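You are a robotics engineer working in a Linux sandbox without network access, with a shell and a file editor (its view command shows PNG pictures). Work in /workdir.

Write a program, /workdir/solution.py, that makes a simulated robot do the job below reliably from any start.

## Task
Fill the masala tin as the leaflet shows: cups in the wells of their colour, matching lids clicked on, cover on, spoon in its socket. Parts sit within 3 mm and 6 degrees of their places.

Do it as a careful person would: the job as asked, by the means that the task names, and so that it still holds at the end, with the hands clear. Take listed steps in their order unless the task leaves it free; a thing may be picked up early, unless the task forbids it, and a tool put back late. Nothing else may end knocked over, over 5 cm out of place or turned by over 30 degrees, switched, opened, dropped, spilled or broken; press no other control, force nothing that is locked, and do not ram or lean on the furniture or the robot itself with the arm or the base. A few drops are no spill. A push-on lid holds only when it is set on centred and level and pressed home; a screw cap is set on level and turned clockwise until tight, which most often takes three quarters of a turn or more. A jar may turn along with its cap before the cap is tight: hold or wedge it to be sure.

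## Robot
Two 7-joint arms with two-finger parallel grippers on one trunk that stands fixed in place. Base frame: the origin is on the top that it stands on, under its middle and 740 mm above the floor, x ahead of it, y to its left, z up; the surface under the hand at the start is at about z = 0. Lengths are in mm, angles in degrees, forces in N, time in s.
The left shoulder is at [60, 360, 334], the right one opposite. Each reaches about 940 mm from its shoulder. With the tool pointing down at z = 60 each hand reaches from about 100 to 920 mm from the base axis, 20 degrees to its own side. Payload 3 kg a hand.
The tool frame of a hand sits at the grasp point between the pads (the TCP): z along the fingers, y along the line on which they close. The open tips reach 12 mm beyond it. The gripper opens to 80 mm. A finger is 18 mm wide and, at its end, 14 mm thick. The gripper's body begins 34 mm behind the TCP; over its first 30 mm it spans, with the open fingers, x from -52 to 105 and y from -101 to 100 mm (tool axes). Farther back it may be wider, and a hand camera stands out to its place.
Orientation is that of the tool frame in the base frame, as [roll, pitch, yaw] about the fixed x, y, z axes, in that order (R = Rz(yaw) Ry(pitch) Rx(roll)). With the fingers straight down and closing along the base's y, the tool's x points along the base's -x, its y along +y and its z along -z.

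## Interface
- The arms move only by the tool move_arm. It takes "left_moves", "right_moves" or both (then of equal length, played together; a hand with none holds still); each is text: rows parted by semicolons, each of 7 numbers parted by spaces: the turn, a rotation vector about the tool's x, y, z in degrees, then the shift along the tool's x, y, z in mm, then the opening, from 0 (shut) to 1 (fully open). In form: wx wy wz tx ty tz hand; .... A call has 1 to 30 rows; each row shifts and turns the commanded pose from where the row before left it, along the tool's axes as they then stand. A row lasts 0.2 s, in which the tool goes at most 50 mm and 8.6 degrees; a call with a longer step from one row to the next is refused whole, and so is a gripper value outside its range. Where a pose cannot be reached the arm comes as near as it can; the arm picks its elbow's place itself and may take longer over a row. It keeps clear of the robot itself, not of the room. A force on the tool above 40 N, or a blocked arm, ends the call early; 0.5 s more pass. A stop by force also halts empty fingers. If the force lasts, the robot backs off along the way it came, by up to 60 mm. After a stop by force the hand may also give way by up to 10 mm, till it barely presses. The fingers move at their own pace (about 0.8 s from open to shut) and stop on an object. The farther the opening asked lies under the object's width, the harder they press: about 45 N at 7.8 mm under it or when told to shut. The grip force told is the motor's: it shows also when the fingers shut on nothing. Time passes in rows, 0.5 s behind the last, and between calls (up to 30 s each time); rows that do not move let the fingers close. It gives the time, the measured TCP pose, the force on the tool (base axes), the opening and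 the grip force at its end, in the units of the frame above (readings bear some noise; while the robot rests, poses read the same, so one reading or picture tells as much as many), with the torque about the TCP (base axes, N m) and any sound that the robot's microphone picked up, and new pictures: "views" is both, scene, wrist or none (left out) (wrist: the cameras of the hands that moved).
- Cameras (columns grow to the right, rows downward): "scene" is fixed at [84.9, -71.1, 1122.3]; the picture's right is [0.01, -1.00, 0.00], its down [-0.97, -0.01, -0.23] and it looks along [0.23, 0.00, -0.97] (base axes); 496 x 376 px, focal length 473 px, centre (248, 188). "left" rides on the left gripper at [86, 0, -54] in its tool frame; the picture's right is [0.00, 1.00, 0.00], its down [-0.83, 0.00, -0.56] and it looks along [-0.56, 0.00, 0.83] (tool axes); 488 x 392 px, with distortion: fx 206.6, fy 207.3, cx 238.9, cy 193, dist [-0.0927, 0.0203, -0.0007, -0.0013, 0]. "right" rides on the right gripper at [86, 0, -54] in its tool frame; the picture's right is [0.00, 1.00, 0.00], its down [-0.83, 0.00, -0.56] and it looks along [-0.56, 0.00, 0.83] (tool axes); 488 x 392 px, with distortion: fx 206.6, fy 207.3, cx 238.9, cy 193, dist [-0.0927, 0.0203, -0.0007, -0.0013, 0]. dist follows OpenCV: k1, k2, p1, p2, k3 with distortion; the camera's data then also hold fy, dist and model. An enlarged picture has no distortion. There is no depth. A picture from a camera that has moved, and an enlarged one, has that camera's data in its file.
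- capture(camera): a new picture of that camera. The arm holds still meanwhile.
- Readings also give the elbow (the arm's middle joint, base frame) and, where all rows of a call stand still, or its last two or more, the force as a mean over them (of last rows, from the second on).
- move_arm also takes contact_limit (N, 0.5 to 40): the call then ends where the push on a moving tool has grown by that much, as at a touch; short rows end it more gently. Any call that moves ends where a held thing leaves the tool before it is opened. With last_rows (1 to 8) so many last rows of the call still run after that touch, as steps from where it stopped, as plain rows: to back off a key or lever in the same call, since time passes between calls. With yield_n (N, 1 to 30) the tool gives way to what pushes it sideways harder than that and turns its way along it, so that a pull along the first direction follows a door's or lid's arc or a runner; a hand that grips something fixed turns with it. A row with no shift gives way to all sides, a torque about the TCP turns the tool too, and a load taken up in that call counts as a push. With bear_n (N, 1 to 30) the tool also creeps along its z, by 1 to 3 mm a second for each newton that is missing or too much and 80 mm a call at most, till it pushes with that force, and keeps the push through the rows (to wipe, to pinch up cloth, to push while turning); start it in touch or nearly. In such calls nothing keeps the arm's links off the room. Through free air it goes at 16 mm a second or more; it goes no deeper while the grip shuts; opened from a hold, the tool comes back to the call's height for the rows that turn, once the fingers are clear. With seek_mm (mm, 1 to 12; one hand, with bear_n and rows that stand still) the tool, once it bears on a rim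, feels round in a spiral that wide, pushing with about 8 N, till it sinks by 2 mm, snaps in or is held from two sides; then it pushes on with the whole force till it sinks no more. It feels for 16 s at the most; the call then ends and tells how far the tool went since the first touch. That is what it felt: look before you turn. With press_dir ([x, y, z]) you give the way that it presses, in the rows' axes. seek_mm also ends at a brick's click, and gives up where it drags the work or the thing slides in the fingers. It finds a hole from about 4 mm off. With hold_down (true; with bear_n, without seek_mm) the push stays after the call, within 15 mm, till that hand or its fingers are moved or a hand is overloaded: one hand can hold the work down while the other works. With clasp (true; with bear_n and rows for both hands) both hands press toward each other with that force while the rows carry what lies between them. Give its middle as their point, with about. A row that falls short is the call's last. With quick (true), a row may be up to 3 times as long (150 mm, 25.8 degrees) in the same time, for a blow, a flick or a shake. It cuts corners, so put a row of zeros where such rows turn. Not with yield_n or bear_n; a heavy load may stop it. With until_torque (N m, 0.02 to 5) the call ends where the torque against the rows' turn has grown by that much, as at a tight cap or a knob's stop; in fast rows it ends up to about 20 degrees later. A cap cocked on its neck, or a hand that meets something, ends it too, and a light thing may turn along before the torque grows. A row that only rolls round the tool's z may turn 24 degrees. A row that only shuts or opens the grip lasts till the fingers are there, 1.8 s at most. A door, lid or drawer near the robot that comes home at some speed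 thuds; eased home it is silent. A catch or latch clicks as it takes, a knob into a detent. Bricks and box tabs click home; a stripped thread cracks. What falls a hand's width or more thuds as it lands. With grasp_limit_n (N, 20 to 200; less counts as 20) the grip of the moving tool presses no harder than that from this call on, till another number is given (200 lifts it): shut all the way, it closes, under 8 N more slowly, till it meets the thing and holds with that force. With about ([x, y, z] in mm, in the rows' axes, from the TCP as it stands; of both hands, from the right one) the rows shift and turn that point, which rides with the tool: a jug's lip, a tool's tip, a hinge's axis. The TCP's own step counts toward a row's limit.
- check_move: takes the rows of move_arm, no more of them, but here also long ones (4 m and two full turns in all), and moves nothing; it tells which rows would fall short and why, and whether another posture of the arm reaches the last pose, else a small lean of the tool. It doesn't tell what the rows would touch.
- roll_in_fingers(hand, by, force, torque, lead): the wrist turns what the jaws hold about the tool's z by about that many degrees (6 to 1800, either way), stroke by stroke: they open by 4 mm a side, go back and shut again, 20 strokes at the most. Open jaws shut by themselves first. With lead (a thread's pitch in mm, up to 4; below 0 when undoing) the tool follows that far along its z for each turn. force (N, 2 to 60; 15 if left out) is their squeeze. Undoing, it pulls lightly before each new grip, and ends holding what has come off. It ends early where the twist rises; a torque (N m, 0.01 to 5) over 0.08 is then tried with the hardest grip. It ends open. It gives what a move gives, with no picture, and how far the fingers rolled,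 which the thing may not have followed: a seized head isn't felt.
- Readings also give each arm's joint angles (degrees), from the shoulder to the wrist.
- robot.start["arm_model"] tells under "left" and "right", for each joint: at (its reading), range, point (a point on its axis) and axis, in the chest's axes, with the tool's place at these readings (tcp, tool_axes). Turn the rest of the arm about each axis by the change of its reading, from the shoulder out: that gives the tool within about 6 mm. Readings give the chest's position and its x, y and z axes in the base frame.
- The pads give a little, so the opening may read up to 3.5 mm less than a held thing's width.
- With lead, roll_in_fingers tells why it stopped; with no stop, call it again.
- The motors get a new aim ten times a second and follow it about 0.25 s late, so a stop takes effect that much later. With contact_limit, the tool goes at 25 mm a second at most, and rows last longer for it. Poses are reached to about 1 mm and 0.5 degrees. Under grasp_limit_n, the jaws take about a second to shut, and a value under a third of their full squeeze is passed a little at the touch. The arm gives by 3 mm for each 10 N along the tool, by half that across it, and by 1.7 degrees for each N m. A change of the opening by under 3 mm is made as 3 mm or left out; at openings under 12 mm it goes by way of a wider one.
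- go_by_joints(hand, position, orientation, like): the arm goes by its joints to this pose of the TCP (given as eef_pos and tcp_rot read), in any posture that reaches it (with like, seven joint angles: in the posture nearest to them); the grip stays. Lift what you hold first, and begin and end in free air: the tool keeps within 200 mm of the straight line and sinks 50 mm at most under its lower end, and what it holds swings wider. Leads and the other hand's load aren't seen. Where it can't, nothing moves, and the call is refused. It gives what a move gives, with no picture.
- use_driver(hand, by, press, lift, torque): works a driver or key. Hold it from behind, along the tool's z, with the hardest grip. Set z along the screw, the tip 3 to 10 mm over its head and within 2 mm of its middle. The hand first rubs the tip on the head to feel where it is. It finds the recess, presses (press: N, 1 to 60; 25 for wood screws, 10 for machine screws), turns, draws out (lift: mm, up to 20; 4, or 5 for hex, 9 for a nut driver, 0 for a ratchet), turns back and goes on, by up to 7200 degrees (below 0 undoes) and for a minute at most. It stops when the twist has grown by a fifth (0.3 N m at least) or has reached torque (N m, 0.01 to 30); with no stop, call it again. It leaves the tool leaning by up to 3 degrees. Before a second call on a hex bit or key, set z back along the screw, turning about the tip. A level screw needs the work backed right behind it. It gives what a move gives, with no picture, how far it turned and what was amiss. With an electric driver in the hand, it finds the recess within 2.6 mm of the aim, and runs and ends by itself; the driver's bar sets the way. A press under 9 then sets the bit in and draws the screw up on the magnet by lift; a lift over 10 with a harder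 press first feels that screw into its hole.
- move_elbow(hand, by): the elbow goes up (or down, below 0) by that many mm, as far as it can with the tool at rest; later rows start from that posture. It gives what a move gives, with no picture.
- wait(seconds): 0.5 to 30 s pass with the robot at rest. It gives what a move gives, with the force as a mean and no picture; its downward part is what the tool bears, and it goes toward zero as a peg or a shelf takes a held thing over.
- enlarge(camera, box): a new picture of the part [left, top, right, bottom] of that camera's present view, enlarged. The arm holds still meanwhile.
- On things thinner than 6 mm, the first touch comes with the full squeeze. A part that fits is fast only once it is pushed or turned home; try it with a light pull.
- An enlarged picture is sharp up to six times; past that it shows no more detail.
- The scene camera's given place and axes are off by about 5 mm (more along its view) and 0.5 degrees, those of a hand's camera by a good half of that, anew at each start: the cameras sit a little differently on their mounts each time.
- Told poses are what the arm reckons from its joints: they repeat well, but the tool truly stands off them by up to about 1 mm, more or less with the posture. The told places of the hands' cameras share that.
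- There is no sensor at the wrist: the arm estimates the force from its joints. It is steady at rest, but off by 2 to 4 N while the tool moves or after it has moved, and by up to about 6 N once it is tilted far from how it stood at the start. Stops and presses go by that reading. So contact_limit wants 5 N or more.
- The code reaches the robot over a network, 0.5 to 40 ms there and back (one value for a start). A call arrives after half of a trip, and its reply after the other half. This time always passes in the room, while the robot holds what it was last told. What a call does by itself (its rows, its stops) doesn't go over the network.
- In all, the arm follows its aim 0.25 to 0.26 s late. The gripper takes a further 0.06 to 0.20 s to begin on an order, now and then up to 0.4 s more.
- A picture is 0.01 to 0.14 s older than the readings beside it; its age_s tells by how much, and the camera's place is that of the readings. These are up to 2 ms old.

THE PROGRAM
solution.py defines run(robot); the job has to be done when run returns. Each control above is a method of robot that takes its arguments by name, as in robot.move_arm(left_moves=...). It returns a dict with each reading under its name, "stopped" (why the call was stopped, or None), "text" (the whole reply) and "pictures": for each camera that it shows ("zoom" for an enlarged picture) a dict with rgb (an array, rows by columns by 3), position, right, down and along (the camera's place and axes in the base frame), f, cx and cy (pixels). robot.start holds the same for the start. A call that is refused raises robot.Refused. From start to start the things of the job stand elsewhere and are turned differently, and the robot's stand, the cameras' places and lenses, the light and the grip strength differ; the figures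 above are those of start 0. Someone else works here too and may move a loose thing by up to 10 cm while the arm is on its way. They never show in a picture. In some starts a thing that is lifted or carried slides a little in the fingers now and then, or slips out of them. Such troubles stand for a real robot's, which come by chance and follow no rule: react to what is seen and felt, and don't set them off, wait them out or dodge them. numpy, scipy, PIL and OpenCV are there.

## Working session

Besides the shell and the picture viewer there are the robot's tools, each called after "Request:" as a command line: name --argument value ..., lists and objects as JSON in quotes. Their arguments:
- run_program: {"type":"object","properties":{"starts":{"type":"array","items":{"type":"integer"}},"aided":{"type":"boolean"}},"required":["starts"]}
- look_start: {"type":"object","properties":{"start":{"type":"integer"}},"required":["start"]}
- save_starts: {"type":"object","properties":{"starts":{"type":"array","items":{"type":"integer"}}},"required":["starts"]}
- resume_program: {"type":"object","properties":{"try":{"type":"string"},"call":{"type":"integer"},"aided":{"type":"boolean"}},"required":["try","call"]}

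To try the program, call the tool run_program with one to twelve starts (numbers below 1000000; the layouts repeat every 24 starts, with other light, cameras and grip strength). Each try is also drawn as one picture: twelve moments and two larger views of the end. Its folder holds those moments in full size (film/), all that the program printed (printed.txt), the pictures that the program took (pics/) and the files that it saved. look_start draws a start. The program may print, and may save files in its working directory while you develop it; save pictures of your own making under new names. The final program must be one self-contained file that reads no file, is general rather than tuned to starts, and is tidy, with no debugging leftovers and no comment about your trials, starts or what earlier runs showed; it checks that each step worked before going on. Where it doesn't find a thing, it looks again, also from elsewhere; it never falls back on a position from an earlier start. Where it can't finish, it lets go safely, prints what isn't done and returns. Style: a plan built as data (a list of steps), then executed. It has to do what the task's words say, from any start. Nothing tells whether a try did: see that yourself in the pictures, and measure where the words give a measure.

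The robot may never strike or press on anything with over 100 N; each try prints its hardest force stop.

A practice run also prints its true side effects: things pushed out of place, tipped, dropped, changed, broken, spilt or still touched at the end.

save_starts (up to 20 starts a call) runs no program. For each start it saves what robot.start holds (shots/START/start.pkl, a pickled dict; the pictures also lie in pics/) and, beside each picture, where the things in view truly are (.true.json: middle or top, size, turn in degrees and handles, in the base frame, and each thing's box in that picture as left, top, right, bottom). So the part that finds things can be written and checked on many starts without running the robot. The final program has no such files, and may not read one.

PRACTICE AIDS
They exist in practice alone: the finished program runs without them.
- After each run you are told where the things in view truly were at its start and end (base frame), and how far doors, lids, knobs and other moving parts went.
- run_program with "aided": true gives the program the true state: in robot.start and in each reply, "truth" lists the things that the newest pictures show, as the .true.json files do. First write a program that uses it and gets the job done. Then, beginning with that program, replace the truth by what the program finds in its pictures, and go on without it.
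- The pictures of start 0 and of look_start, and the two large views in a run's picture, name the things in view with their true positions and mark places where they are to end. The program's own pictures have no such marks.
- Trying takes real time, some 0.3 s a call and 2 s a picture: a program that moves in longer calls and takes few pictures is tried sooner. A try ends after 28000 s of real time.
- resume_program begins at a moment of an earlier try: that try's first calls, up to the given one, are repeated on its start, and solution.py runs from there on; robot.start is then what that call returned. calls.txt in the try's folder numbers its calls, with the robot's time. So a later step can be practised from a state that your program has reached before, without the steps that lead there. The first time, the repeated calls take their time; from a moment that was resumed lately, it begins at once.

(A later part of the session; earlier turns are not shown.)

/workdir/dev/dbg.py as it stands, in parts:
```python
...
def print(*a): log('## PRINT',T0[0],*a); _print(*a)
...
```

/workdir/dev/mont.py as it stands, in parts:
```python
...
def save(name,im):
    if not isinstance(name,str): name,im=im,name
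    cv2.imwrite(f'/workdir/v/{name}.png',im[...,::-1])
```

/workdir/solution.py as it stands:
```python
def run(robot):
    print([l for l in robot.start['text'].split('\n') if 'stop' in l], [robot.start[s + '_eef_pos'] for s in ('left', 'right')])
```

```bash
cd /workdir; cat src/40_plan.py; cat dev/mk.sh
```

```text
# ------------------------------------------------------------------- planning

HOVER, LAST_LOOK = 76.0, 30.0        # a hand looks at a thing from this far before taking it
PARK = np.array([340.0, 500.0, 600.0, 25.0, 0.0])
SHY = 10.0                           # the robot keeps its arms this much farther apart than from itself
ROOMY = 35.0                         # the merit of a way that leaves room for error
MIRROR = {"left": np.array([1, 1, 1, 1, 1]), "right": np.array([1, -1, 1, -1, 1])}
ALL_ROUND = np.arange(0, 360, 15)
LEANS = (0, 15, -15, 30, -30, 45, 55)
SKEWS = np.array([0, 20, -20, 40, -40])      # taken this far askew, the spoon turns into line as the fingers shut
MEETING = np.array([450.0, -20.0, 200.0, 90.0, -45.0])      # where the spoon is held out to the left hand
RETREAT = np.array([450.0, -180.0, 300.0, 30.0, 0.0])       # where the right hand goes then, to untwist
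BY_THE_BOWL = Hold((BOWL_MIDDLE, 0, 0), BOWL_WIDTH, BOWL_WIDTH + 30, lean=90)


def backed(poses, distance, lowest=FREE_HEIGHT):
    """The poses drawn back along the fingers."""
    poses = poses - distance * np.concatenate([tool_axes(poses)[..., 2], np.zeros(poses.shape[:-1] + (2,))], -1)
    return raised(poses, np.maximum(lowest - poses[..., 2], 0))


def on_edge(thing, places):
    """The thing tipped either way at these places: a hand can turn it nearly upright, or from upside down onto its side."""
    height, slant = KINDS[thing.kind].on_edge
    if abs(thing.place[4]) > slant + 95:
        height, slant = 37, 110
    return np.vstack([places + (0, 0, height, 0, side * slant) for side in (-1, 1)])


def holds_on(thing):
    """The holds by which a thing can be laid elsewhere the right way up, the plainest first."""
    kind, slant = KINDS[thing.kind], thing.place[4]
    usual = kind.hold.offset
    if thing.kind == "spoon":
        return [replace(kind.hold, offset=np.add(usual, (0, 0, lean / 30)), turn=turn, lean=lean)
                for lean in (0, 15, 30) for turn in (0, 180)]
    if thing.overturned:        # by its waist, where a lid is as wide as a cup
        return [Hold((0, 0, kind.waist) - 5 * tool_axes(np.array([0, 0, 0, 0, lean]))[:, 2], 49, 59, lean=lean)
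                for lean in (slant - 15, slant - 25, slant, 50 - slant, 35 - slant)]
    return [replace(kind.hold, offset=np.add(usual, (np.clip(lean / 5, -6, 6), 0, abs(lean) / 20)), lean=lean) for lean in LEANS]


def rough_holds_on(thing):
    """The holds from straight above by which a cup or lid that lies askew can be got out of a tight spot."""
    return [Hold((0, 0, KINDS[thing.kind].waist + short), 53, opening, anyhow=True)
            for opening in (69, 62) for short in (2, 7) if thing.spice and thing.place[4] > 8]


@dataclass
class Transfer:
    """One way to take a thing and bring it somewhere."""
    arm: Arm
    hold: Hold
    heading: float                   # the heading that the thing counts as having when it is taken
    posture: np.ndarray              # from which the hand looks at it and goes down to it
    way: np.ndarray                  # the hand's poses: lifted, on the way, over the goal, at the goal
    merit: float


class Planner:
    """Finds clear ways for one arm at a time, while the other is parked."""

    def __init__(self, arms, bench):
        self.arms, self.bench = arms, bench
        self.parked = {arm: arm.chain.postures((PARK * MIRROR[arm.side])[None], PLAIN_STYLES)[0][0] for arm in arms}
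        stops = np.array([(x, y, 300, heading, 0) for x, y in ((380, -40), (400, 250), (400, 500), (290, 600))
                          for heading in range(0, 360, 60)], float)
        self.stops = {arm: arm.chain.postures(stops * MIRROR[arm.side], PLAIN_STYLES[:1])[0] for arm in arms}
        self.styles, self.margin = PLAIN_STYLES, BODY_MARGIN
        self.failed = []             # arms and grasp poses that came to nothing

    def other(self, arm):
        return next(other for other in self.arms if other is not arm)

    def room(self, arm, *without, parked=True):
        """The room round this arm, with the other one as it stands or, for what is yet to be taken, parked."""
        other = self.other(arm)
        joints = self.parked[other] if parked and not arm.held else other.joints
        spheres = other.chain.spheres(joints[None], FULL_OPENING, other.held and other.hold.load(other.held))
        robot = np.vstack([POST_POLE, np.hstack(spheres)[0] + (0, 0, 0, SHY)])
        return Room(robot, other.chain.points[1], self.bench.columns(*without, arm.held, other.held), self.bench.leaflet, self.margin)

    def route(self, arm, goal, margin):
        """Postures through which the empty hand gets to this one, by up to two stops, or None."""
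        chain, stops, ends = arm.chain, self.stops[arm], np.array([arm.joints, goal])
        berth = np.clip(self.bench.leaflet.gap(np.hstack(chain.spheres(ends, arm.opening))).min() - 20, LEAST_BERTH, WIDE_BERTH)
        room = replace(self.room(arm, parked=False), margin=margin, berth=berth)
        needed = min(0, chain.slack(ends, room, arm.opening).min() - 2)
        if chain.swing(arm.joints, goal, room, arm.opening)[0] > needed:
            return [goal]
        firsts = np.flatnonzero(chain.swing(arm.joints, stops, room, arm.opening) > needed)
        lasts = np.flatnonzero(chain.swing(goal, stops, room, arm.opening) > needed)
        pairs = sorted(product(firsts, lasts), key=lambda pair: np.abs(
            np.diff([arm.joints, *stops[list(pair)], goal], axis=0)).max(1).sum() + 60 * (pair[0] != pair[1]))
        for first, last in pairs[:40]:
            if first == last or chain.swing(stops[first], stops[last], room, arm.opening)[0] > 0:
                return [stops[i] for i in dict.fromkeys((first, last))] + [goal]
        return None

    def is_clear(self, arm, way, thing, opening):
        """The hand can slide through these poses, by what is known now."""
        room = replace(self.room(arm, thing, parked=False), margin=0)
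        return arm.chain.sweep(arm.joints, np.array([[arm.pose, *way]]), room, opening)[1][0] > -5

    def outlook(self, arm, poses, parked=True):
        """The best clear posture at one of these poses, or None."""
        joints, which = arm.chain.postures(poses, PLAIN_STYLES)
        if not len(joints):
            return None
        slack = arm.chain.slack(joints, self.room(arm, parked=parked), FULL_OPENING)
        merit = np.where(slack > 0, np.minimum(slack, 12) - 0.5 * which - np.abs(joints[:, 2]) / 30, -np.inf)
        return joints[merit.argmax()] if slack.max() > 0 else None

    def grasps(self, arm, thing, hold, headings):
        """Clear ways down to the thing, the best first: headings, postures over it and at it, slack."""
        poses = hold.on(thing, headings)
        fresh = [not any(arm is tried and length((pose - bad)[:3]) < 20 and abs(wrap(pose[3] - bad[3])) < 50
                         and abs(pose[4] - bad[4]) < 5 for tried, bad in self.failed) for pose in poses]
        poses, headings = poses[fresh], np.asarray(headings)[fresh]
        above, which = arm.chain.postures(backed(poses, HOVER), self.styles) if len(poses) else ([], [])
        if not len(which):
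            return []
        room, opening = self.room(arm, thing), hold.opening
        at, slack = arm.chain.sweep(above, np.stack([backed(poses, HOVER), poses], 1)[which], room, opening)
        slack = np.minimum(slack, arm.chain.slack(above, room, opening))
        best = {which[i]: i for i in np.argsort(slack - np.abs(above[:, 2]) / 20) if slack[i] > 0}
        ease = np.abs(above[:, 6] - arm.chain.limits[6].mean()) / 25
        return [(headings[which[i]], above[i], at[i], slack[i]) for i in sorted(best.values(), key=lambda i: ease[i] - slack[i])]

    def carry(self, arm, thing, hold, joints, starts, goals):
        """For hands that hold the thing at the starts: the best way of each to one of the goals, and its merit."""
        chain, room, load = arm.chain, self.room(arm, thing), hold.load(thing)
        ends = hold.hand(goals)
        postures, which = chain.postures(ends, self.styles)
        good = np.unique(which[chain.slack(postures, room, hold.width + LOOSE) > 0]) if len(which) else []
        ways, merits = np.zeros((len(starts), 4, 5)), np.full(len(starts), -np.inf)
        if not len(good):
            return ways, merits
        # Each end at the heading that keeps the wrist within its turn, and for each start the least turns only.
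        ends, goals = ends[good], goals[good]
        swing = bearing(ends[:, :2] - chain.base) - bearing(starts[:, None, :2] - chain.base)
        roll = (joints[:, 6, None] - chain.limits[6].mean()) * chain.sense
        turn = roll + wrap(swing) - wrap(roll + swing - (ends[:, 3] - starts[:, 3, None]))
        order = np.argsort(np.abs(turn), axis=1)
        order = order[:, np.unique(np.linspace(0, len(ends) - 1, 8).astype(int))]
        start, end = np.repeat(np.arange(len(starts)), order.shape[1]), order.ravel()
        last = ends[end]
        last[:, 3] = starts[start, 3] + turn[start, end]
        bottoms = np.array([hold.place(pose)[2] for pose in starts])
        for rank, (height, bend) in enumerate(product(KINDS[thing.kind].heights, (None, 0.0, 0.6))):
            lifted = raised(starts[start], np.maximum(height - bottoms[start], 0))
            over = raised(last, np.maximum(height - goals[end, 2], 0))
            between = (lifted + over) / 2
            if bend is not None:
                between = lifted + bend * (over - lifted)
                between[:, 0] = np.maximum(between[:, 0], 370)
            way = np.stack([starts[start], lifted, between, over, last], 1)
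            moved, rising = chain.sweep(joints[start], way[:, :2], room, hold.width)
            moved, passing = chain.sweep(moved, way[:, 1:4], room, hold.width, load)
            live = np.flatnonzero(np.minimum(rising, passing) > 0)
            if len(live):
                slack = chain.sweep(moved[live], way[live, 3:], room, hold.width + LOOSE)[1]
                slack = np.min([slack, rising[live], passing[live]], 0)
                for i, merit in zip(live, np.where(slack > 0, slack - np.abs(turn[start, end][live]) / 40 - rank, -np.inf)):
                    if merit > merits[start[i]]:
                        ways[start[i]], merits[start[i]] = way[i, 1:], merit
            if merits.max() > 8 - rank:
                break
        return ways, merits

    def transfer(self, thing, holds, goals, arms=None):
        """The best way to bring the thing to one of the goals, or None; earlier holds are preferred."""
        askew = np.abs(np.radians(thing.place[4]) * unit(ALL_ROUND)[:, 1]) * KINDS[thing.kind].columns[0][2]
        square = SKEWS if thing.kind == "spoon" else ALL_ROUND[askew < 4.4]
        nearest = sorted(arms or self.arms, key=lambda arm: length(thing.place[:2] - arm.chain.base))
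        options = []
        for (rank, hold), arm in product(enumerate(holds), nearest):
            grasps = self.grasps(arm, thing, hold, thing.place[3] + (ALL_ROUND if hold.anyhow else square))[:8]
            if grasps:
                heading, above, at, slack = map(np.array, zip(*grasps))
                ways, merits = self.carry(arm, thing, hold, at, hold.on(thing, heading), goals)
                merits += 2 * np.minimum(slack, 15) - np.arange(len(slack)) / 2 - 3 * rank
                merits -= np.abs(heading - thing.place[3]) / 4 * (thing.kind == "spoon")
                options += [Transfer(arm, hold, heading[i], above[i], ways[i], merits[i])
                            for i in np.flatnonzero(np.isfinite(merits))]
            if any(option.merit > 33 - 3 * rank for option in options):
                break
        return max(options, key=lambda option: option.merit, default=None)

    def homeward(self, thing):
        """The best way to bring the thing straight to where it belongs (the spoon: to the other hand), or None."""
        home, holds = self.bench.home(thing), [KINDS[thing.kind].hold]
        if thing.kind != "spoon":
            return self.transfer(thing, holds, turned(home, home[3] + ALL_ROUND))
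        options = []
        for taker in self.arms:
            meeting = MEETING * MIRROR[taker.side]
            transfer = self.transfer(thing, holds, meeting[None], [self.other(taker)])
            if transfer:
                pose = BY_THE_BOWL.hand(meeting)
                merit = self.carry(taker, thing, BY_THE_BOWL, self.outlook(taker, pose[None])[None], pose[None], home[None])[1][0]
                if np.isfinite(merit):
                    options.append(replace(transfer, merit=min(transfer.merit, ROOMY + merit)))
        return max(options, key=lambda option: option.merit, default=None)

    def onward(self, arm, goals):
        """A way on which the hand brings what it holds to one of these places, or None."""
        for margin in (BODY_MARGIN, BODY_MARGIN - 12) if len(goals) else ():
            with self.supposing(margin=margin):
                ways, merits = self.carry(arm, arm.held, arm.hold, arm.joints[None], arm.pose[None], goals)
            if np.isfinite(merits[0]):
                return ways[0]
        return None

    def resting_places(self, thing, serves):
        """Places that serve, at a few free spots on the table near the thing, some within each arm's reach."""
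        leaflet, others = self.bench.leaflet, self.bench.columns(thing)
        grid = np.array(list(product(range(200, 620, 30), range(-540, 541, 30)))) + (0, leaflet.foot[1])
        headings, free = ALL_ROUND[::3], np.inf
        for along, _, radius, _ in KINDS[thing.kind].columns:
            points = grid[:, None] + along * unit(headings)
            gaps = [(length(points[..., None, :] - others[:, :2]) - others[:, 3]).min(-1),
                    leaflet.gap(at_height(at_height(points, 0), 0)) - 30, TABLE_BESIDE - np.abs(points[..., 1] - leaflet.foot[1])]
            free = np.minimum(free, np.min(gaps, 0) - radius)
        reach = np.array([length(grid - arm.chain.base) for arm in self.arms])
        risk = sum(np.maximum(300 - length(grid - other.place[:2]), 0) for other in self.bench.known(thing) if other.lost)
        order = np.argsort(length(grid - thing.place[:2]) - 4 * np.minimum(free.max(1), 65) + 3 * risk)
        found, tried = [], []
        for handy in (reach < 660) & (reach.min(0) > 330) & (free.max(1) > 24):
            enough, most = len(found) + 2, len(tried) + 9
            for i in order[handy[order]]:
                if len(found) < enough and len(tried) < most and all(length(grid[i] - other) > 70 for other in tried):
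                    tried.append(grid[i])
                    places = turned(np.r_[grid[i], HANDLE_RADIUS * (thing.kind == "spoon"), 0, 0], headings[free[i] > 24])
                    places = list(filter(serves, places)) if thing.kind == "spoon" else list(places) * serves(places[0])
                    found += [places] if places else []
        return np.array(sum(found, [])).reshape(-1, 5)

    @contextmanager
    def supposing(self, **changes):
        """Plan with another bench, other styles or another margin for a while."""
        were = {name: getattr(self, name) for name in changes}
        vars(self).update(changes)
        try:
            yield
        finally:
            vars(self).update(were)

    def is_handy(self, thing):
        """It can be brought straight home from where it is, when its turn comes."""
        with self.supposing(bench=self.bench.finished() if thing.kind == "spoon" else self.bench):
            transfer = self.homeward(thing)
        return bool(transfer and (thing.kind != "spoon" or transfer.merit > ROOMY))

    def aside(self, thing, anyhow=False):
        """The best way to bring a thing that is awkward to take to a place where it is not, or None."""
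        holds = rough_holds_on(thing) if anyhow else holds_on(thing)
        if not holds:
            return None
        with self.supposing(bench=self.bench.without(thing)):
            goals = self.resting_places(thing, lambda place: self.is_handy(replace(thing, place=place)))
        goals = on_edge(thing, goals) if thing.overturned and not anyhow else goals
        for odd in (False, True) if len(goals) else ():
            with self.supposing(styles=PLAIN_STYLES + ODD_STYLES * odd, margin=BODY_MARGIN - 10 * odd):
                transfer = self.transfer(thing, holds, goals)
            if transfer:
                return transfer
        return None

    def in_the_way(self, thing):
        """The loose things and open cups that stand where the fingers would go, the worst first."""
        def is_open_cup(other):
            return other.kind == "cup" and other.spice != thing.spice and not self.bench.things[f"{other.spice} lid"].home

        fingers = thing.middle[:2] + 35 * unit(thing.place[3] + np.array([90, -90]))
        gaps = {other: min(length(fingers - (x, y)).min() - radius for x, y, _, radius, _ in other.columns())
                for other in self.bench.known(thing, self.bench.tin) if not other.home or is_open_cup(other)}
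        return sorted((other for other in gaps if gaps[other] < 40), key=gaps.get)

    def put_away(self, arm):
        """A way on which the hand brings what it holds to a free spot on the table; failing that, straight down."""
        thing = arm.held
        thing.place = arm.hold.place(arm.measured)

        def way_to(places):
            return self.onward(arm, on_edge(thing, places) if abs(arm.hold.lean) > LYING else places)

        way = way_to(self.resting_places(thing, lambda place: thing.kind != "spoon" or way_to(place[None]) is not None))
        return np.array([arm.pose, raised(arm.pose, -thing.place[2])]) if way is None else way


#!/bin/bash
cd /workdir; cat src/[0-9]*.py "$@" > solution.py; python3 -m pyflakes solution.py 2>/dev/null | head; python3 -c "import solution"; rm -rf __pycache__
```

```bash
cd /workdir; cat src/30_arm.py; cp dev/solution_046.py solution.py
```

```text
# -------------------------------------------------------------------- one arm

ROW_SHIFT, ROW_TURN, MOST_ROWS = 45.0, 7.5, 30


class Arm:
    """An arm's readings, the pose that it was last told, and its moves."""

    def __init__(self, robot, side):
        self.robot, self.side = robot, side
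        self.chain = Chain(robot.start["arm_model"][side], np.array(robot.start["chest position"]))
        self.mount = np.zeros(3)     # how its camera truly sits against its told place
        self.opening = FULL_OPENING
        self.held = self.hold = None
        self.snapped = False
        self.way_out = None          # while the hand is down among the things: where it goes back to
        self.pose = np.zeros(5)
        self.read(robot.start)
        self.take_stock()

    def read(self, reply):
        self.joints = np.array(reply[f"{self.side}_joint angles"])
        self.width = reply[f"{self.side}_gripper_width"]
        self.force = np.array(reply[f"{self.side}_contact_force"])
        self.axes = Rotation.from_euler("xyz", reply[f"{self.side}_tcp_rot"], degrees=True).as_matrix()
        self.measured = self.unwound(pose_of(reply[f"{self.side}_eef_pos"], self.axes))

    def take_stock(self):
        """After a stop the next rows begin where the arm stands."""
        self.pose, self.told_axes = self.measured.copy(), self.axes

    def call(self, control, **arguments):
        try:
            reply = getattr(self.robot, control)(**arguments)
        except self.robot.Refused as refusal:
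            raise Refusal(f"the {self.side} arm refused: {refusal}") from refusal
        if f"{self.side}_eef_pos" in reply:
            self.read(reply)
        self.snapped |= "heard: snap" in reply["text"]
        return reply

    def unwound(self, poses):
        """The poses with whole turns added, so that the first has about the hand's heading."""
        return poses + (0, 0, 0, 360 * np.round((self.pose[3] - np.atleast_2d(poses)[0, 3]) / 360), 0)

    def rows(self, way, shift, turn):
        """Rows from the told pose through the poses of the way, with the pose after each."""
        askew = Rotation.from_matrix(tool_axes(self.pose).T @ self.told_axes).as_rotvec(degrees=True)
        squaring = np.linspace(1, 0, int(length(askew) / turn + 0.9) + 1)
        poses = [self.pose] * len(squaring)
        for goal in way:
            change = goal - poses[-1]
            count = int(max(length(change[:3]) / shift, np.abs(change[3:]).sum() / turn)) + 1
            poses += list(poses[-1] + np.outer(np.arange(1, count + 1) / count, change))
        poses = np.array(poses)
        axes = tool_axes(poses)
        axes[:len(squaring)] = axes[0] @ Rotation.from_rotvec(np.outer(squaring, askew), degrees=True).as_matrix()
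        turns = Rotation.from_matrix(np.swapaxes(axes[:-1], 1, 2) @ axes[1:]).as_rotvec(degrees=True)
        shifts = np.einsum("ni,nij->nj", np.diff(poses[:, :3], axis=0), axes[:-1])
        rows = np.column_stack([turns, shifts, np.full(len(turns), self.opening / FULL_OPENING)])
        return [" ".join(f"{value:.3f}" for value in row) for row in rows], poses[1:]

    def in_reach(self, way):
        rows, _ = self.rows(way, 400, 60)
        return "every row is in reach" in self.call("check_move", **{f"{self.side}_moves": ";".join(rows)})["text"]

    def slide(self, *way, shift=ROW_SHIFT, touch=None):
        """Go straight through these poses. With touch (N) it ends at a contact, and tells whether it did."""
        rows, poses = self.rows(way, shift, ROW_TURN)
        options = {} if touch is None else {"contact_limit": touch}
        for first in range(0, len(rows), MOST_ROWS):
            start, self.pose = self.pose, poses[first:first + MOST_ROWS][-1]
            self.told_axes = tool_axes(self.pose)
            reply = self.call("move_arm", **{f"{self.side}_moves": ";".join(rows[first:first + MOST_ROWS])}, **options)
            short = "out of reach" in reply["text"] and length(self.measured - self.pose) > 4
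            held_up = reply["stopped"] or (short and "out of reach")
            if "on the row's line" in reply["text"]:
                leg = self.pose - start
                self.pose = start + leg * ((self.measured - start)[:3] @ leg[:3]) / (leg[:3] @ leg[:3])
            elif held_up:
                self.take_stock()
            self.check_grip()
            if reply["stopped"] and touch is not None:
                return True
            if held_up:
                raise Trouble(f"the {self.side} arm was held up: {held_up}")
        return False

    def withdraw(self):
        way_out, self.way_out = self.way_out, None
        if way_out is not None:
            self.slide(way_out, shift=20)

    def settle(self, pose):
        """Make up for how far the hand lags behind this pose, which it was told."""
        self.take_stock()
        self.slide(pose)

    def swing(self, goal):
        """Go to this posture by the joints, in as few calls as the robot takes; where it takes none, slide."""
        path = list(np.linspace(self.joints, goal, int(np.abs(goal - self.joints).max() / 12) + 2)[1:])
        while path:
            count = len(path)
            while count and not (self.chain.is_direct(self.joints, path[count - 1]) and self.go_by_joints(path[count - 1])):
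                count = count * 2 // 3
            if not count:
                tool = self.chain.forward(path[0][None])[0]
                self.slide(self.unwound(pose_of(tool[:3, 3], tool[:3, :3])))
            del path[:count or 1]

    def go_by_joints(self, joints):
        tool = self.chain.forward(joints[None])[0]
        try:
            reply = self.call("go_by_joints", hand=self.side, position=tool[:3, 3].tolist(), like=joints.tolist(),
                              orientation=Rotation.from_matrix(tool[:3, :3]).as_euler("xyz", degrees=True).tolist())
        except Refusal:
            return False
        self.take_stock()
        if reply["stopped"] or length(self.measured[:3] - tool[:3, 3]) > 6:
            raise Trouble(f"the {self.side} arm was held up: {reply['stopped'] or 'out of reach'}")
        return True

    def fingers(self, opening):
        if opening != self.opening:
            self.opening = opening
            self.call("move_arm", **{f"{self.side}_moves": f"0 0 0 0 0 0 {opening / FULL_OPENING:.3f}"})

    def grip(self, thing, place, hold):
        """Shut the fingers on the thing at this place; tells whether they met something of its width."""
        opening = self.opening
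        self.fingers(0)
        if not hold.fits(self.width, 3):
            self.fingers(opening)
            return False
        self.held, self.hold, self.way_out = thing, hold.between(place, self.measured), None
        self.hold.offset[1] = 0
        return True

    @property
    def slipped(self):
        return self.held is not None and not self.hold.fits(self.width, 5)

    def check_grip(self):
        if self.slipped:
            raise Trouble(f"the {self.held.name} slipped")

    def press(self, *forces, seek=None):
        """Push straight down, harder and harder till something snaps, and ease off; seek (mm) feels round for the seat."""
        def bear(force, rows, **options):
            options[f"{self.side}_moves"] = ";".join([f"0 0 0 0 0 0 {self.opening / FULL_OPENING:.3f}"] * rows)
            self.call("move_arm", bear_n=force, press_dir=(-self.told_axes[2]).tolist(), **options)

        for force in forces:
            if seek:
                bear(force, 2, seek_mm=seek)
            else:
                bear(force, 8)
            if self.snapped:
                break
        if self.force[2] > 6:
            bear(2, 4)
        self.take_stock()
        self.check_grip()
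```

```bash
cd /workdir; cat dev/dbg.py; dev/mk.sh dev/dbg.py; wc -l solution.py
```

```text
# ==== debug wrapper
import pickle, time, traceback
def log(*a):
    s=' '.join(str(np.round(x,1).tolist()).replace(', ',',') if isinstance(x,np.ndarray) else (f'{x:.2f}' if isinstance(x,(float,np.floating)) else str(x)) for x in a)
    open('log.txt','a').write(s+'\n')
def extra(r): return [l for l in r['text'].split('\n') if not l.startswith(('t:','left_','right_','chest','left joints','right joints','pictures','stops so far'))]
TRUTH={}; SEEN=[]; JOB=[]; NPIC=[0]; T0=[0]
NAME={'masala tin base':'tin','masala tin cover':'cover','spice spoon':'spoon'}
def true_place(n):
    t=TRUTH.get(n)
    if t is None or n not in SEEN: return None
    c=np.array(t['centre'][:2])
    if n=='tin': return np.r_[c-14.5*unit(t['yaw']),0,t['yaw'],0]
    return np.r_[c,t['foot_top_z'][0],t['yaw'],t['tilt']]
def err(t):
    p=true_place(t.name)
    if p is None or t.place is None: return '?'
    q=t.place[:3].copy()
    if t.kind=='spoon': q=q+thing_axes(t.place)@(12.5,0,0); return f"{np.round(q-TRUTH['spoon']['centre'],1)} tilt {p[4]} yaw {p[3]}"
    return f'{np.round(q-p[:3],1)} tilt {p[4]:.0f}'
_call=Arm.call
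def call(self,control,**k):
    try: r=_call(self,control,**k)
    except Refusal as e: log('   refused' if control=='go_by_joints' else '##  REFUSED',control,str(e)[-40:],np.array(k.get('position',0))); raise
    T0[0]=r.get('t',T0[0])
    if 'truth' in r and r.get('pictures'):
        t=r['truth']; t=t['things'] if isinstance(t,dict) else t
        TRUTH.update({NAME.get(x['name'],x['name']):x for x in t}); SEEN[:]=[NAME.get(x['name'],x['name']) for x in t]
    if control in('move_arm','go_by_joints'):
        log('     ',self.side[0],control[:4],r['t'],self.measured,'F',self.force,'w',self.width,{a:b for a,b in k.items() if a in('contact_limit','bear_n','seek_mm')} or '',extra(r) or '')
    if control=='check_move' and 'every row is in reach' not in r['text']: log('## check',r['text'][:300].replace('\n',' | '))
    if control in('capture','enlarge'): self.pic=list(r['pictures'].values())[0]
    return r
Arm.call=call
_look=Eyes.look
def look(self,arm,box=None):
    v=_look(self,arm,box); q=dict(arm.pic); q['rgb']=cv2.imencode('.png',q['rgb'])[1]; b=self.bench
    with open('d.pkl','ab') as f: pickle.dump(dict(n=NPIC[0],t=T0[0],tag=STEP[0],zoom=box is not None,side=arm.side,pose=arm.measured,axes=arm.axes,width=arm.width,joints=[a.joints for a in self.arms],pic=q,spheres=v.spheres,cast=v.cast,mounts=[a.mount for a in self.arms],truth=dict(TRUTH),seen=list(SEEN),held=arm.held and arm.held.name,hold=arm.hold and (arm.hold.offset,arm.hold.turn,arm.hold.lean),things={n:(None if t.place is None else t.place.copy(),t.home,t.lost) for n,t in b.things.items()},wells=b.wells,leaflet=(b.leaflet.foot,b.leaflet.along,b.leaflet.half)),f)
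    log('      pic',NPIC[0]); NPIC[0]+=1
    return v
Eyes.look=look
STEP=['']
def wrapm(cls,name,after=None,before=None):
    f=getattr(cls,name)
    def g(self,*a,**k):
        pre=before(self,*a) if before else None
        t0=time.process_time(); r=f(self,*a,**k)
        if after: after(self,r,pre,time.process_time()-t0,*a)
        return r
    setattr(cls,name,g)
LAST=[]
_refine=Sight.refine
def refine(self,spread): r=_refine(self,spread); LAST.append(self); del LAST[:-3]; return r
Sight.refine=refine
wrapm(Eyes,'find',lambda s,r,pre,dt,*a: log('#  find',r,f'{dt:.0f}s',[f'{t.name}:'+('LOST' if t.lost else f'{t.place[:3].round()} {err(t)}' if len(pre)<4 else err(t)[:-7]) for t in pre]),lambda s,*a:s.bench.lost())
wrapm(Eyes,'calibrate',lambda s,r,pre,dt,v: log('#  calib',len(v),[a.mount.round(1).tolist() for a in s.arms],s.bench.tin.place,err(s.bench.tin)))
wrapm(Eyes,'read_wells',lambda s,r,pre,dt,v: log('#  wells',s.bench.tin.place,true_place('tin'),{k:int(round(bearing(w))) for k,w in s.bench.wells.items()},s.bench.leaflet))
wrapm(Eyes,'confirm',lambda s,r,pre,dt,v,t,*a: log('   ' if r else '## ','confirm',t.name,r,LAST[-1].score,LAST[-1].misfit(t),'by',(LAST[-1].place-pre)[:4],'err',err(t)),lambda s,v,t,*a:t.place.copy())
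wrapm(Eyes,'in_hand',lambda s,r,pre,dt,v,arm: log("## SLID" if r or abs(arm.held.place-pre)[[2,4]].max()>3 else "   ","in hand",r,[round(x.score,2) for x in LAST[-3:]],(arm.held.place-pre),'err',err(arm.held)),lambda s,v,arm:arm.held.place.copy())
wrapm(Eyes,'find_fallen',lambda s,r,pre,dt,v,t: log('## fallen',t.name,r,len(v),f'{dt:.0f}s',t.place,'true',TRUTH.get(t.name) and (TRUTH[t.name]['centre'],TRUTH[t.name]['foot_top_z'],TRUTH[t.name]['tilt'],t.name in SEEN)))
wrapm(Job,'take',None,lambda s,t,tr: log('#  take',t.name,tr.arm.side,t.place,'lean',tr.hold.lean,'turn',tr.hold.turn,'h',tr.heading,'merit',tr.merit,'to',tr.way[-1]))
for _n in ('lower_in','stand_in'): wrapm(Job,_n,lambda s,r,pre,dt,arm,goal: log('#  lower',r,'dz',(arm.measured-goal)[2],'dxy',(arm.measured-goal)[:2],'snap',arm.snapped))
wrapm(Job,'is_home',lambda s,r,pre,dt,v,t: log('#  ' if r else '## ','is_home',t.name,r,LAST[-1].score,(LAST[-1].place-t.place)[:2],'err',err(t)))
for _n in ('homeward','aside','is_handy','put_away'): wrapm(Planner,_n,lambda s,r,pre,dt,*a,_n=_n: dt>6 and log('   plan',_n,f'{dt:.0f}s',r is not None))
_attempt=attempt
def attempt(job,title,step,*a):
    STEP[0]=title; log('# STEP',title,T0[0]); JOB[:]=[job]
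    return _attempt(job,title,step,*a)
_print=print
def print(*a): log('## PRINT',T0[0],*a); _print(*a)
_run=run
def run(robot):
    try: _run(robot)
    except Exception: log('## CRASH',traceback.format_exc()); raise
    log('# END',T0[0],[f'{t.name}:{err(t)}' for t in JOB[0].bench.things.values() if t.kind in('spoon','cover','tin')])
2150 solution.py
```

Request:
run_program --starts '[217]'

```text
start 217: the program ran to its end; ended at 888 s after 634 calls; force stops 0; side effects: none; picture: runs/048_start217/film.png
truly, at the start (base frame, mm): masala tin base middle [304.0, 63.0, 18.0], turned -90.0 degrees; masala cup middle [48.0, 190.0, 21.0], turned 140.0 degrees; turmeric cup middle [241.0, 424.0, 21.0], turned 65.0 degrees; chilli cup middle [233.0, 539.0, 21.0], turned -100.0 degrees; fennel cup middle [263.0, 249.0, 21.0], turned -133.0 degrees; mustard cup middle [509.0, 172.0, 21.0], turned 92.0 degrees; cumin cup middle [500.0, 257.0, 21.0], turned -143.0 degrees; coriander cup middle [409.0, 357.0, 21.0], turned -103.0 degrees; masala tin cover middle [404.0, -199.0, 43.0], turned -92.0 degrees; spice spoon middle [491.0, 57.0, 6.0], turned -161.0 degrees; masala lid middle [99.0, -145.0, 12.0], turned -23.0 degrees; turmeric lid middle [314.0, 334.0, 12.0], turned -114.0 degrees; chilli lid middle [104.0, 37.0, 12.0], turned -43.0 degrees; fennel lid middle [21.0, -194.0, 12.0], turned -4.0 degrees; mustard lid middle [342.0, 529.0, 12.0], turned -58.0 degrees; cumin lid middle [237.0, -292.0, 12.0], turned 38.0 degrees
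truly, at the end (base frame, mm): masala tin base middle [305.0, 63.0, 18.0], turned -90.0 degrees; masala cup middle [304.0, 77.0, 25.0], turned -173.0 degrees; turmeric cup middle [373.0, 78.0, 25.0], turned 124.0 degrees; chilli cup middle [340.0, 18.0, 25.0], turned -115.0 degrees; fennel cup middle [270.0, 18.0, 25.0], turned 166.0 degrees; mustard cup middle [237.0, 78.0, 25.0], turned 136.0 degrees; cumin cup middle [270.0, 138.0, 25.0], turned -113.0 degrees; coriander cup middle [339.0, 136.0, 25.0], turned -164.0 degrees; masala tin cover middle [305.0, 78.0, 59.0], turned -92.0 degrees; spice spoon middle [304.0, -54.0, 57.0], turned -89.0 degrees; masala lid middle [304.0, 77.0, 52.0], turned -23.0 degrees; turmeric lid middle [373.0, 78.0, 52.0], turned -114.0 degrees; chilli lid middle [340.0, 18.0, 52.0], turned -28.0 degrees; fennel lid middle [270.0, 18.0, 52.0], turned -35.0 degrees; mustard lid middle [237.0, 78.0, 52.0], turned -59.0 degrees; cumin lid middle [270.0, 138.0, 52.0], turned 54.0 degrees
cumin lid onto its cup: no room to take the cumin lid that way
The masala tin is filled and closed.
```

```bash
cd /workdir; cat runs/046_start217/printed.txt; wc -l runs/046_start217/calls.txt; sed -n 55,75p runs/046_start217/calls.txt | cut -c1-160; cat dev/calls.py; python3 dev/calls.py 046_start217 | cut -c1-260 | head -30
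```

```text
masala cup into its well: not where it was: tin
The masala tin is filled and closed.
721 runs/046_start217/calls.txt
55 117.3 s move_arm
56 119.8 s go_by_joints
57 119.8 s capture
58 119.9 s enlarge
59 120.2 s check_move
60 120.9 s move_arm
61 123.4 s move_arm
62 123.4 s capture
63 125.2 s move_arm
64 126.8 s move_arm
65 127.9 s move_arm
66 131.0 s move_arm
67 133.3 s move_arm
68 134.2 s move_arm
69 135.3 s move_arm
70 137.4 s go_by_joints
71 139.2 s go_by_joints
72 141.9 s go_by_joints
73 143.5 s go_by_joints
74 143.5 s capture
75 150.7 s go_by_joints
import sys
L=[l.split() for l in open(f'/workdir/runs/{sys.argv[1]}/calls.txt')]
t0=0; line=''
for l in L:
    n,t,c=int(l[0]),float(l[1]),l[3]; dt=t-t0; t0=t
    if c=='check_move': print(line); line=f'{n}@{t:.0f}: '
    else: line+={'capture':'C ','enlarge':'Z ','go_by_joints':'J '}.get(c,f'{dt:.1f} ')
print(line)
1.2 2.2 J J C J C J C J J C J C J C J J C J C J C J C J J J C J C J C J C 20.7 J J C Z 
41@91: 0.7 2.9 C 1.7 1.2 0.9 0.9 1.3 3.3 3.9 2.5 1.4 1.5 4.4 J C Z 
59@120: 0.7 2.5 C 1.8 1.6 1.1 3.1 2.3 0.9 1.1 J J J J C J C J C J C J J 0.9 J J C Z 
88@196: 0.7 2.4 C 1.7 1.5 1.1 1.7 2.7 1.7 0.9 1.5 J J J C J C J C J C J C J C J C J C 30.4 J C Z 
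122@307: 0.7 2.3 C 1.7 1.6 1.1 1.5 2.8 2.3 1.4 1.4 2.7 J C Z 1.3 J C J C J C J 0.9 J C J C J C J J J C J C J C J C J J J J C J C J C J C J J 1.9 J C Z 
180@407: 0.7 2.4 C 1.7 1.4 1.2 0.9 2.7 2.3 0.9 1.3 2.9 J C Z 
196@429: 0.7 2.3 C 1.8 1.4 0.9 4.9 2.3 2.6 0.9 1.3 1.5 1.0 J J J C Z 
215@456: 0.7 2.4 C 1.8 1.4 1.1 1.7 C Z 1.1 2.5 0.7 2.1 1.4 1.3 C J J 1.3 J J C Z 
239@484: 0.7 2.4 C 1.8 1.4 1.1 4.1 C Z 1.1 2.5 0.7 1.9 1.4 1.5 C J J 0.7 J C Z 
262@516: 0.7 2.5 C 1.8 1.4 1.1 2.5 3.4 2.2 1.1 1.3 1.0 J C Z 
278@538: 0.7 2.4 C 1.8 1.4 1.1 4.0 C Z 1.1 3.3 0.7 2.1 0.9 1.3 C J J 1.3 J J C Z 
302@571: 0.7 2.5 C 1.7 1.4 1.2 2.4 3.5 2.2 0.9 1.3 J J 1.5 J C Z 
320@598: 0.7 2.3 C 1.7 1.6 1.3 2.9 C Z 1.0 2.5 0.8 1.9 1.1 1.3 C 1.4 J C Z 
341@621: 0.7 2.4 C 1.8 1.4 1.1 2.5 C Z 1.1 2.5 0.7 2.0 1.8 1.3 C 1.2 J C Z 
362@643: 0.7 2.4 C 1.7 1.4 1.2 2.1 C Z 1.1 2.5 0.7 2.0 0.9 1.3 C 0.9 J C Z 
383@664: 0.7 2.4 C 1.7 1.5 1.1 2.9 C Z 1.2 2.5 0.7 2.0 1.3 1.3 C 3.1 J 1.1 1.5 1.4 1.3 C Z 
408@694: 0.7 2.7 C 1.8 1.1 1.3 2.9 3.1 2.3 1.4 1.3 1.3 J J 0.9 J C Z 
427@724: 0.7 2.5 C 1.8 1.1 1.3 1.7 C Z 1.2 1.5 0.7 1.8 2.1 2.1 1.4 1.3 0.9 C J J 1.1 J J C Z 
454@760: 0.7 2.5 C 1.8 1.1 1.3 2.3 3.1 2.0 0.9 1.3 1.2 J C Z 
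470@780: 0.7 2.5 C 1.7 1.1 1.3 1.8 C Z 1.1 1.7 0.7 1.7 2.1 2.1 2.2 2.1 1.3 1.4 0.9 C J J 0.9 J J C Z 
499@816: 0.7 2.5 C 1.8 1.8 1.3 2.3 C Z 1.6 1.7 0.7 1.8 2.1 2.1 1.3 0.9 0.9 C J J 0.9 J J C Z 
526@850: 0.7 2.5 C 1.8 1.1 1.3 1.7 C Z 1.1 1.5 0.7 1.8 2.1 2.1 2.1 1.3 0.9 0.9 C J J 0.9 J J C Z 
554@886: 0.6 2.6 C 1.8 1.1 1.3 2.1 3.1 2.4 1.4 1.3 J J 1.0 J C Z 
572@912: 0.7 2.5 C 1.8 1.1 1.3 1.3 C Z 1.6 1.7 0.7 1.7 2.1 2.1 1.4 0.9 1.0 C 1.4 J J 1.6 C Z 
598@941: 0.7 2.5 C 1.8 1.1 1.3 2.8 C Z 1.6 1.7 0.7 1.8 2.1 2.2 1.3 1.3 1.4 C 5.2 J C Z 
622@974: 0.7 2.5 C 1.8 1.1 1.3 1.5 3.1 2.2 1.4 1.3 1.8 J C Z 
638@995: 0.7 2.5 C 1.9 1.1 1.4 3.2 C Z 1.4 1.8 0.7 1.7 0.9 1.0 C J J 1.9 J C Z 
661@1022: 0.7 2.4 C 1.7 1.6 1.3 1.9 C Z 1.5 2.7 0.7 2.3 1.9 0.9 C 1.1 J C Z 
682@1045: 1.4 2.9 C 1.8 1.1 1.3 4.7 C Z 0.9 J C Z 4.0 1.1 1.1 1.9 J J 6.7 0.7 C Z 0.9 2.9 0.9 6.7 0.9 0.9 C 1.2 J C Z J C Z J J 
```

```bash
cd /workdir; cat > solution.py <<'E'
def run(robot):
    print([l for l in robot.start["text"].split("\n") if not l.startswith(("left_j","right_j","chest","left j","right j"))])
E
```

```text
(no output)
```

Request:
resume_program --try "046_start217" --call 97

```text
start 217: the program ran to its end; ended at 210 s after 0 calls; force stops 0; side effects: md cup masala is still touched; picture: runs/049_start217/film.png
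truly, at the start (base frame, mm): masala tin base middle [304.0, 63.0, 18.0], turned -90.0 degrees; masala cup middle [48.0, 190.0, 21.0], turned 140.0 degrees; turmeric cup middle [241.0, 424.0, 21.0], turned 65.0 degrees; chilli cup middle [233.0, 539.0, 21.0], turned -100.0 degrees; fennel cup middle [263.0, 249.0, 21.0], turned -133.0 degrees; mustard cup middle [509.0, 172.0, 21.0], turned 92.0 degrees; cumin cup middle [500.0, 257.0, 21.0], turned -143.0 degrees; coriander cup middle [409.0, 357.0, 21.0], turned -103.0 degrees; masala tin cover middle [404.0, -199.0, 43.0], turned -92.0 degrees; spice spoon middle [491.0, 57.0, 6.0], turned -161.0 degrees; masala lid middle [99.0, -145.0, 12.0], turned -23.0 degrees; turmeric lid middle [314.0, 334.0, 12.0], turned -114.0 degrees; chilli lid middle [104.0, 37.0, 12.0], turned -43.0 degrees; fennel lid middle [21.0, -194.0, 12.0], turned -4.0 degrees; mustard lid middle [342.0, 529.0, 12.0], turned -58.0 degrees; cumin lid middle [237.0, -292.0, 12.0], turned 38.0 degrees
truly, at the end (base frame, mm): masala tin base middle [263.0, -1.0, 18.0], turned -89.0 degrees; masala cup middle [472.0, 74.0, 30.0], turned -109.0 degrees; turmeric cup middle [241.0, 424.0, 21.0], turned 65.0 degrees; chilli cup middle [233.0, 539.0, 21.0], turned -100.0 degrees; fennel cup middle [263.0, 249.0, 21.0], turned -133.0 degrees; mustard cup middle [509.0, 172.0, 21.0], turned 92.0 degrees; cumin cup middle [500.0, 257.0, 21.0], turned -143.0 degrees; coriander cup middle [409.0, 357.0, 21.0], turned -103.0 degrees; masala tin cover middle [404.0, -199.0, 43.0], turned -92.0 degrees; spice spoon middle [541.0, -349.0, 6.0], turned -72.0 degrees; masala lid middle [99.0, -145.0, 12.0], turned -23.0 degrees; turmeric lid middle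 [314.0, 334.0, 12.0], turned -114.0 degrees; chilli lid middle [104.0, 37.0, 12.0], turned -43.0 degrees; fennel lid middle [21.0, -194.0, 12.0], turned -4.0 degrees; mustard lid middle [342.0, 529.0, 12.0], turned -58.0 degrees; coriander lid middle [125.0, 213.0, 12.0], turned -90.0 degrees
['t: 209.9', 'left_eef_pos: [340.1, 500.5, 600.3]', 'left_tcp_rot: [179.9, 0.1, -154.9]', 'left_contact_force: [0.1, -0.4, 0.3]', 'left_moment: [0.19, 0.01, 0.04]', 'left_gripper_width: 80.0', 'left_gripper_force: 0.0', 'left_elbow: [-56.1, 305.0, 635.1]', 'right_eef_pos: [470.5, 70.7, 30.2]', 'right_tcp_rot: [-179.7, 0.1, -135.0]', 'right_contact_force: [1.2, -0.2, -1.0]', 'right_moment: [-0.08, 0.05, 0.07]', 'right_gripper_width: 62.1', 'right_gripper_force: 35.0', 'right_elbow: [231.1, -170.9, 538.1]', "stopped in row 6 (right hand): the force on the tool changed by as much as was asked; the commanded pose now lies on the row's line, as far along as the tool got"]
```

```bash
cd /workdir; grep -rh "stops so far" runs --include=printed.txt | cut -c1-400 | grep -o "stops so far[^']*" | sort | uniq -c | head; ls runs/046_start217 runs/046_start217/film; cat runs/047_start217/printed.txt | cut -c1-900
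```

```text
      1 stops so far: 1, the hardest at 63 N
runs/046_start217:
calls.txt
film
film.png
pics
printed.txt
solution.py

runs/046_start217/film:
00_0s.png
01_30s.png
02_88s.png
03_117s.png
04_151s.png
05_228s.png
06_379s.png
07_470s.png
08_579s.png
09_714s.png
10_977s.png
11_1106s.png
["stopped in row 9 (right hand): the force on the tool changed by as much as was asked; the commanded pose now lies on the row's line, as far along as the tool got"] [[339.7, 500.4, 600.0], [205.2, -45.3, 63.6]]
```

```bash
cd /workdir; grep -rl "stops so far" runs --include=printed.txt; grep -rh "stops so far" runs --include=printed.txt | cut -c1-1500; python3 - <<'E'
from PIL import Image
fs=['03_117s','04_151s','05_228s','06_379s']
ims=[Image.open(f'runs/046_start217/film/{f}.png').convert('RGB') for f in fs]
w,h=ims[0].size; print(w,h)
o=Image.new('RGB',(2*w,2*h))
for i,m in enumerate(ims): o.paste(m,(i%2*w,i//2*h))
o.save('v/a.png')
E
```

```text
runs/022_start25/printed.txt
558.3 [306.1  77.3  62.6] [-1.8, -0.4, 1.2] {} ['stops so far: 1, the hardest at 63 N', 'stopped in row 1 (left hand): the force on the tool passed its limit at 63 N (the readings are from after the stop); the commanded pose is now the mea']
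640 400
```

Request:
resume_program --try "046_start217" --call 240

```text
start 217: the program ran to its end; ended at 484 s after 0 calls; force stops 0; side effects: none; picture: runs/050_start217/film.png
truly, at the start (base frame, mm): masala tin base middle [304.0, 63.0, 18.0], turned -90.0 degrees; masala cup middle [48.0, 190.0, 21.0], turned 140.0 degrees; turmeric cup middle [241.0, 424.0, 21.0], turned 65.0 degrees; chilli cup middle [233.0, 539.0, 21.0], turned -100.0 degrees; fennel cup middle [263.0, 249.0, 21.0], turned -133.0 degrees; mustard cup middle [509.0, 172.0, 21.0], turned 92.0 degrees; cumin cup middle [500.0, 257.0, 21.0], turned -143.0 degrees; coriander cup middle [409.0, 357.0, 21.0], turned -103.0 degrees; masala tin cover middle [404.0, -199.0, 43.0], turned -92.0 degrees; spice spoon middle [491.0, 57.0, 6.0], turned -161.0 degrees; masala lid middle [99.0, -145.0, 12.0], turned -23.0 degrees; turmeric lid middle [314.0, 334.0, 12.0], turned -114.0 degrees; chilli lid middle [104.0, 37.0, 12.0], turned -43.0 degrees; fennel lid middle [21.0, -194.0, 12.0], turned -4.0 degrees; mustard lid middle [342.0, 529.0, 12.0], turned -58.0 degrees; cumin lid middle [237.0, -292.0, 12.0], turned 38.0 degrees
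truly, at the end (base frame, mm): masala tin base middle [263.0, -1.0, 18.0], turned -89.0 degrees; masala cup middle [263.0, 13.0, 25.0], turned -163.0 degrees; turmeric cup middle [241.0, 424.0, 21.0], turned 65.0 degrees; chilli cup middle [233.0, 539.0, 21.0], turned -100.0 degrees; fennel cup middle [263.0, 249.0, 21.0], turned -133.0 degrees; mustard cup middle [441.0, 41.0, 21.0], turned 106.0 degrees; cumin cup middle [500.0, 257.0, 21.0], turned -143.0 degrees; coriander cup middle [409.0, 357.0, 21.0], turned -103.0 degrees; masala tin cover middle [404.0, -199.0, 43.0], turned -92.0 degrees; spice spoon middle [541.0, -349.0, 6.0], turned -72.0 degrees; masala lid middle [99.0, -145.0, 12.0], turned -23.0 degrees; turmeric lid middle [314.0, 334.0, 12.0], turned -114.0 degrees; chilli lid middle [104.0, 37.0, 12.0], turned -43.0 degrees; fennel lid middle [21.0, -194.0, 12.0], turned -4.0 degrees; mustard lid middle [342.0, 529.0, 12.0], turned -58.0 degrees; coriander lid middle [125.0, 213.0, 12.0], turned -90.0 degrees
['t: 484.4', 'left_eef_pos: [339.8, 500.4, 600.1]', 'left_tcp_rot: [-179.8, -0.1, -155.0]', 'left_contact_force: [0.4, 0.4, 0.5]', 'left_moment: [0.08, 0.03, -0.07]', 'left_gripper_width: 58.2', 'left_gripper_force: 0.0', 'left_elbow: [-56.1, 306.0, 635.1]', 'right_eef_pos: [264.2, 246.6, 107.8]', 'right_tcp_rot: [179.5, 0.3, -60.0]', 'right_contact_force: [1.3, 0.0, -1.2]', 'right_moment: [-0.22, 0.03, 0.04]', 'right_gripper_width: 59.1', 'right_gripper_force: 0.0', 'right_elbow: [209.1, -156.9, 542.1]']
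```

Request:
resume_program --try "046_start217" --call 720

```text
start 217: the program ran to its end; ended at 1102 s after 0 calls; force stops 1, the hardest at 63 N; side effects: none; picture: runs/051_start217/film.png
truly, at the start (base frame, mm): masala tin base middle [304.0, 63.0, 18.0], turned -90.0 degrees; masala cup middle [48.0, 190.0, 21.0], turned 140.0 degrees; turmeric cup middle [241.0, 424.0, 21.0], turned 65.0 degrees; chilli cup middle [233.0, 539.0, 21.0], turned -100.0 degrees; fennel cup middle [263.0, 249.0, 21.0], turned -133.0 degrees; mustard cup middle [509.0, 172.0, 21.0], turned 92.0 degrees; cumin cup middle [500.0, 257.0, 21.0], turned -143.0 degrees; coriander cup middle [409.0, 357.0, 21.0], turned -103.0 degrees; masala tin cover middle [404.0, -199.0, 43.0], turned -92.0 degrees; spice spoon middle [491.0, 57.0, 6.0], turned -161.0 degrees; masala lid middle [99.0, -145.0, 12.0], turned -23.0 degrees; turmeric lid middle [314.0, 334.0, 12.0], turned -114.0 degrees; chilli lid middle [104.0, 37.0, 12.0], turned -43.0 degrees; fennel lid middle [21.0, -194.0, 12.0], turned -4.0 degrees; mustard lid middle [342.0, 529.0, 12.0], turned -58.0 degrees; cumin lid middle [237.0, -292.0, 12.0], turned 38.0 degrees
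truly, at the end (base frame, mm): masala tin base middle [263.0, -1.0, 18.0], turned -89.0 degrees; turmeric cup middle [332.0, 15.0, 25.0], turned -38.0 degrees; chilli cup middle [299.0, -47.0, 25.0], turned -114.0 degrees; fennel cup middle [229.0, -46.0, 25.0], turned -12.0 degrees; mustard cup middle [193.0, 12.0, 25.0], turned 17.0 degrees; cumin cup middle [226.0, 73.0, 25.0], turned -142.0 degrees; coriander cup middle [297.0, 73.0, 25.0], turned -164.0 degrees; masala tin cover middle [263.0, 14.0, 59.0], turned -92.0 degrees; spice spoon middle [264.0, -118.0, 57.0], turned -90.0 degrees; masala lid middle [264.0, 12.0, 52.0], turned -23.0 degrees; turmeric lid middle [332.0, 15.0, 52.0], turned -113.0 degrees; chilli lid middle [299.0, -47.0, 52.0], turned -71.0 degrees; fennel lid middle [229.0, -46.0, 52.0], turned -34.0 degrees; mustard lid middle [194.0, 12.0, 56.0], turned -42.0 degrees; cumin lid middle [226.0, 73.0, 54.0], turned 38.0 degrees; coriander lid middle [297.0, 73.0, 52.0], turned -120.0 degrees
['t: 1101.5', 'left_eef_pos: [511.9, 302.0, 447.6]', 'left_tcp_rot: [178.9, -0.3, 146.2]', 'left_contact_force: [0.0, -1.5, -0.1]', 'left_moment: [0.36, 0.15, 0.18]', 'left_gripper_width: 53.4', 'left_gripper_force: 0.0', 'left_elbow: [33.9, 360.0, 660.1]', 'right_eef_pos: [340.3, -499.7, 600.0]', 'right_tcp_rot: [180.0, -0.2, 155.2]', 'right_contact_force: [2.0, 0.6, 0.2]', 'right_moment: [-0.11, 0.18, 0.12]', 'right_gripper_width: 46.2', 'right_gripper_force: 0.0', 'right_elbow: [-54.9, -305.9, 635.1]', 'stops so far: 1, the hardest at 63 N']
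```

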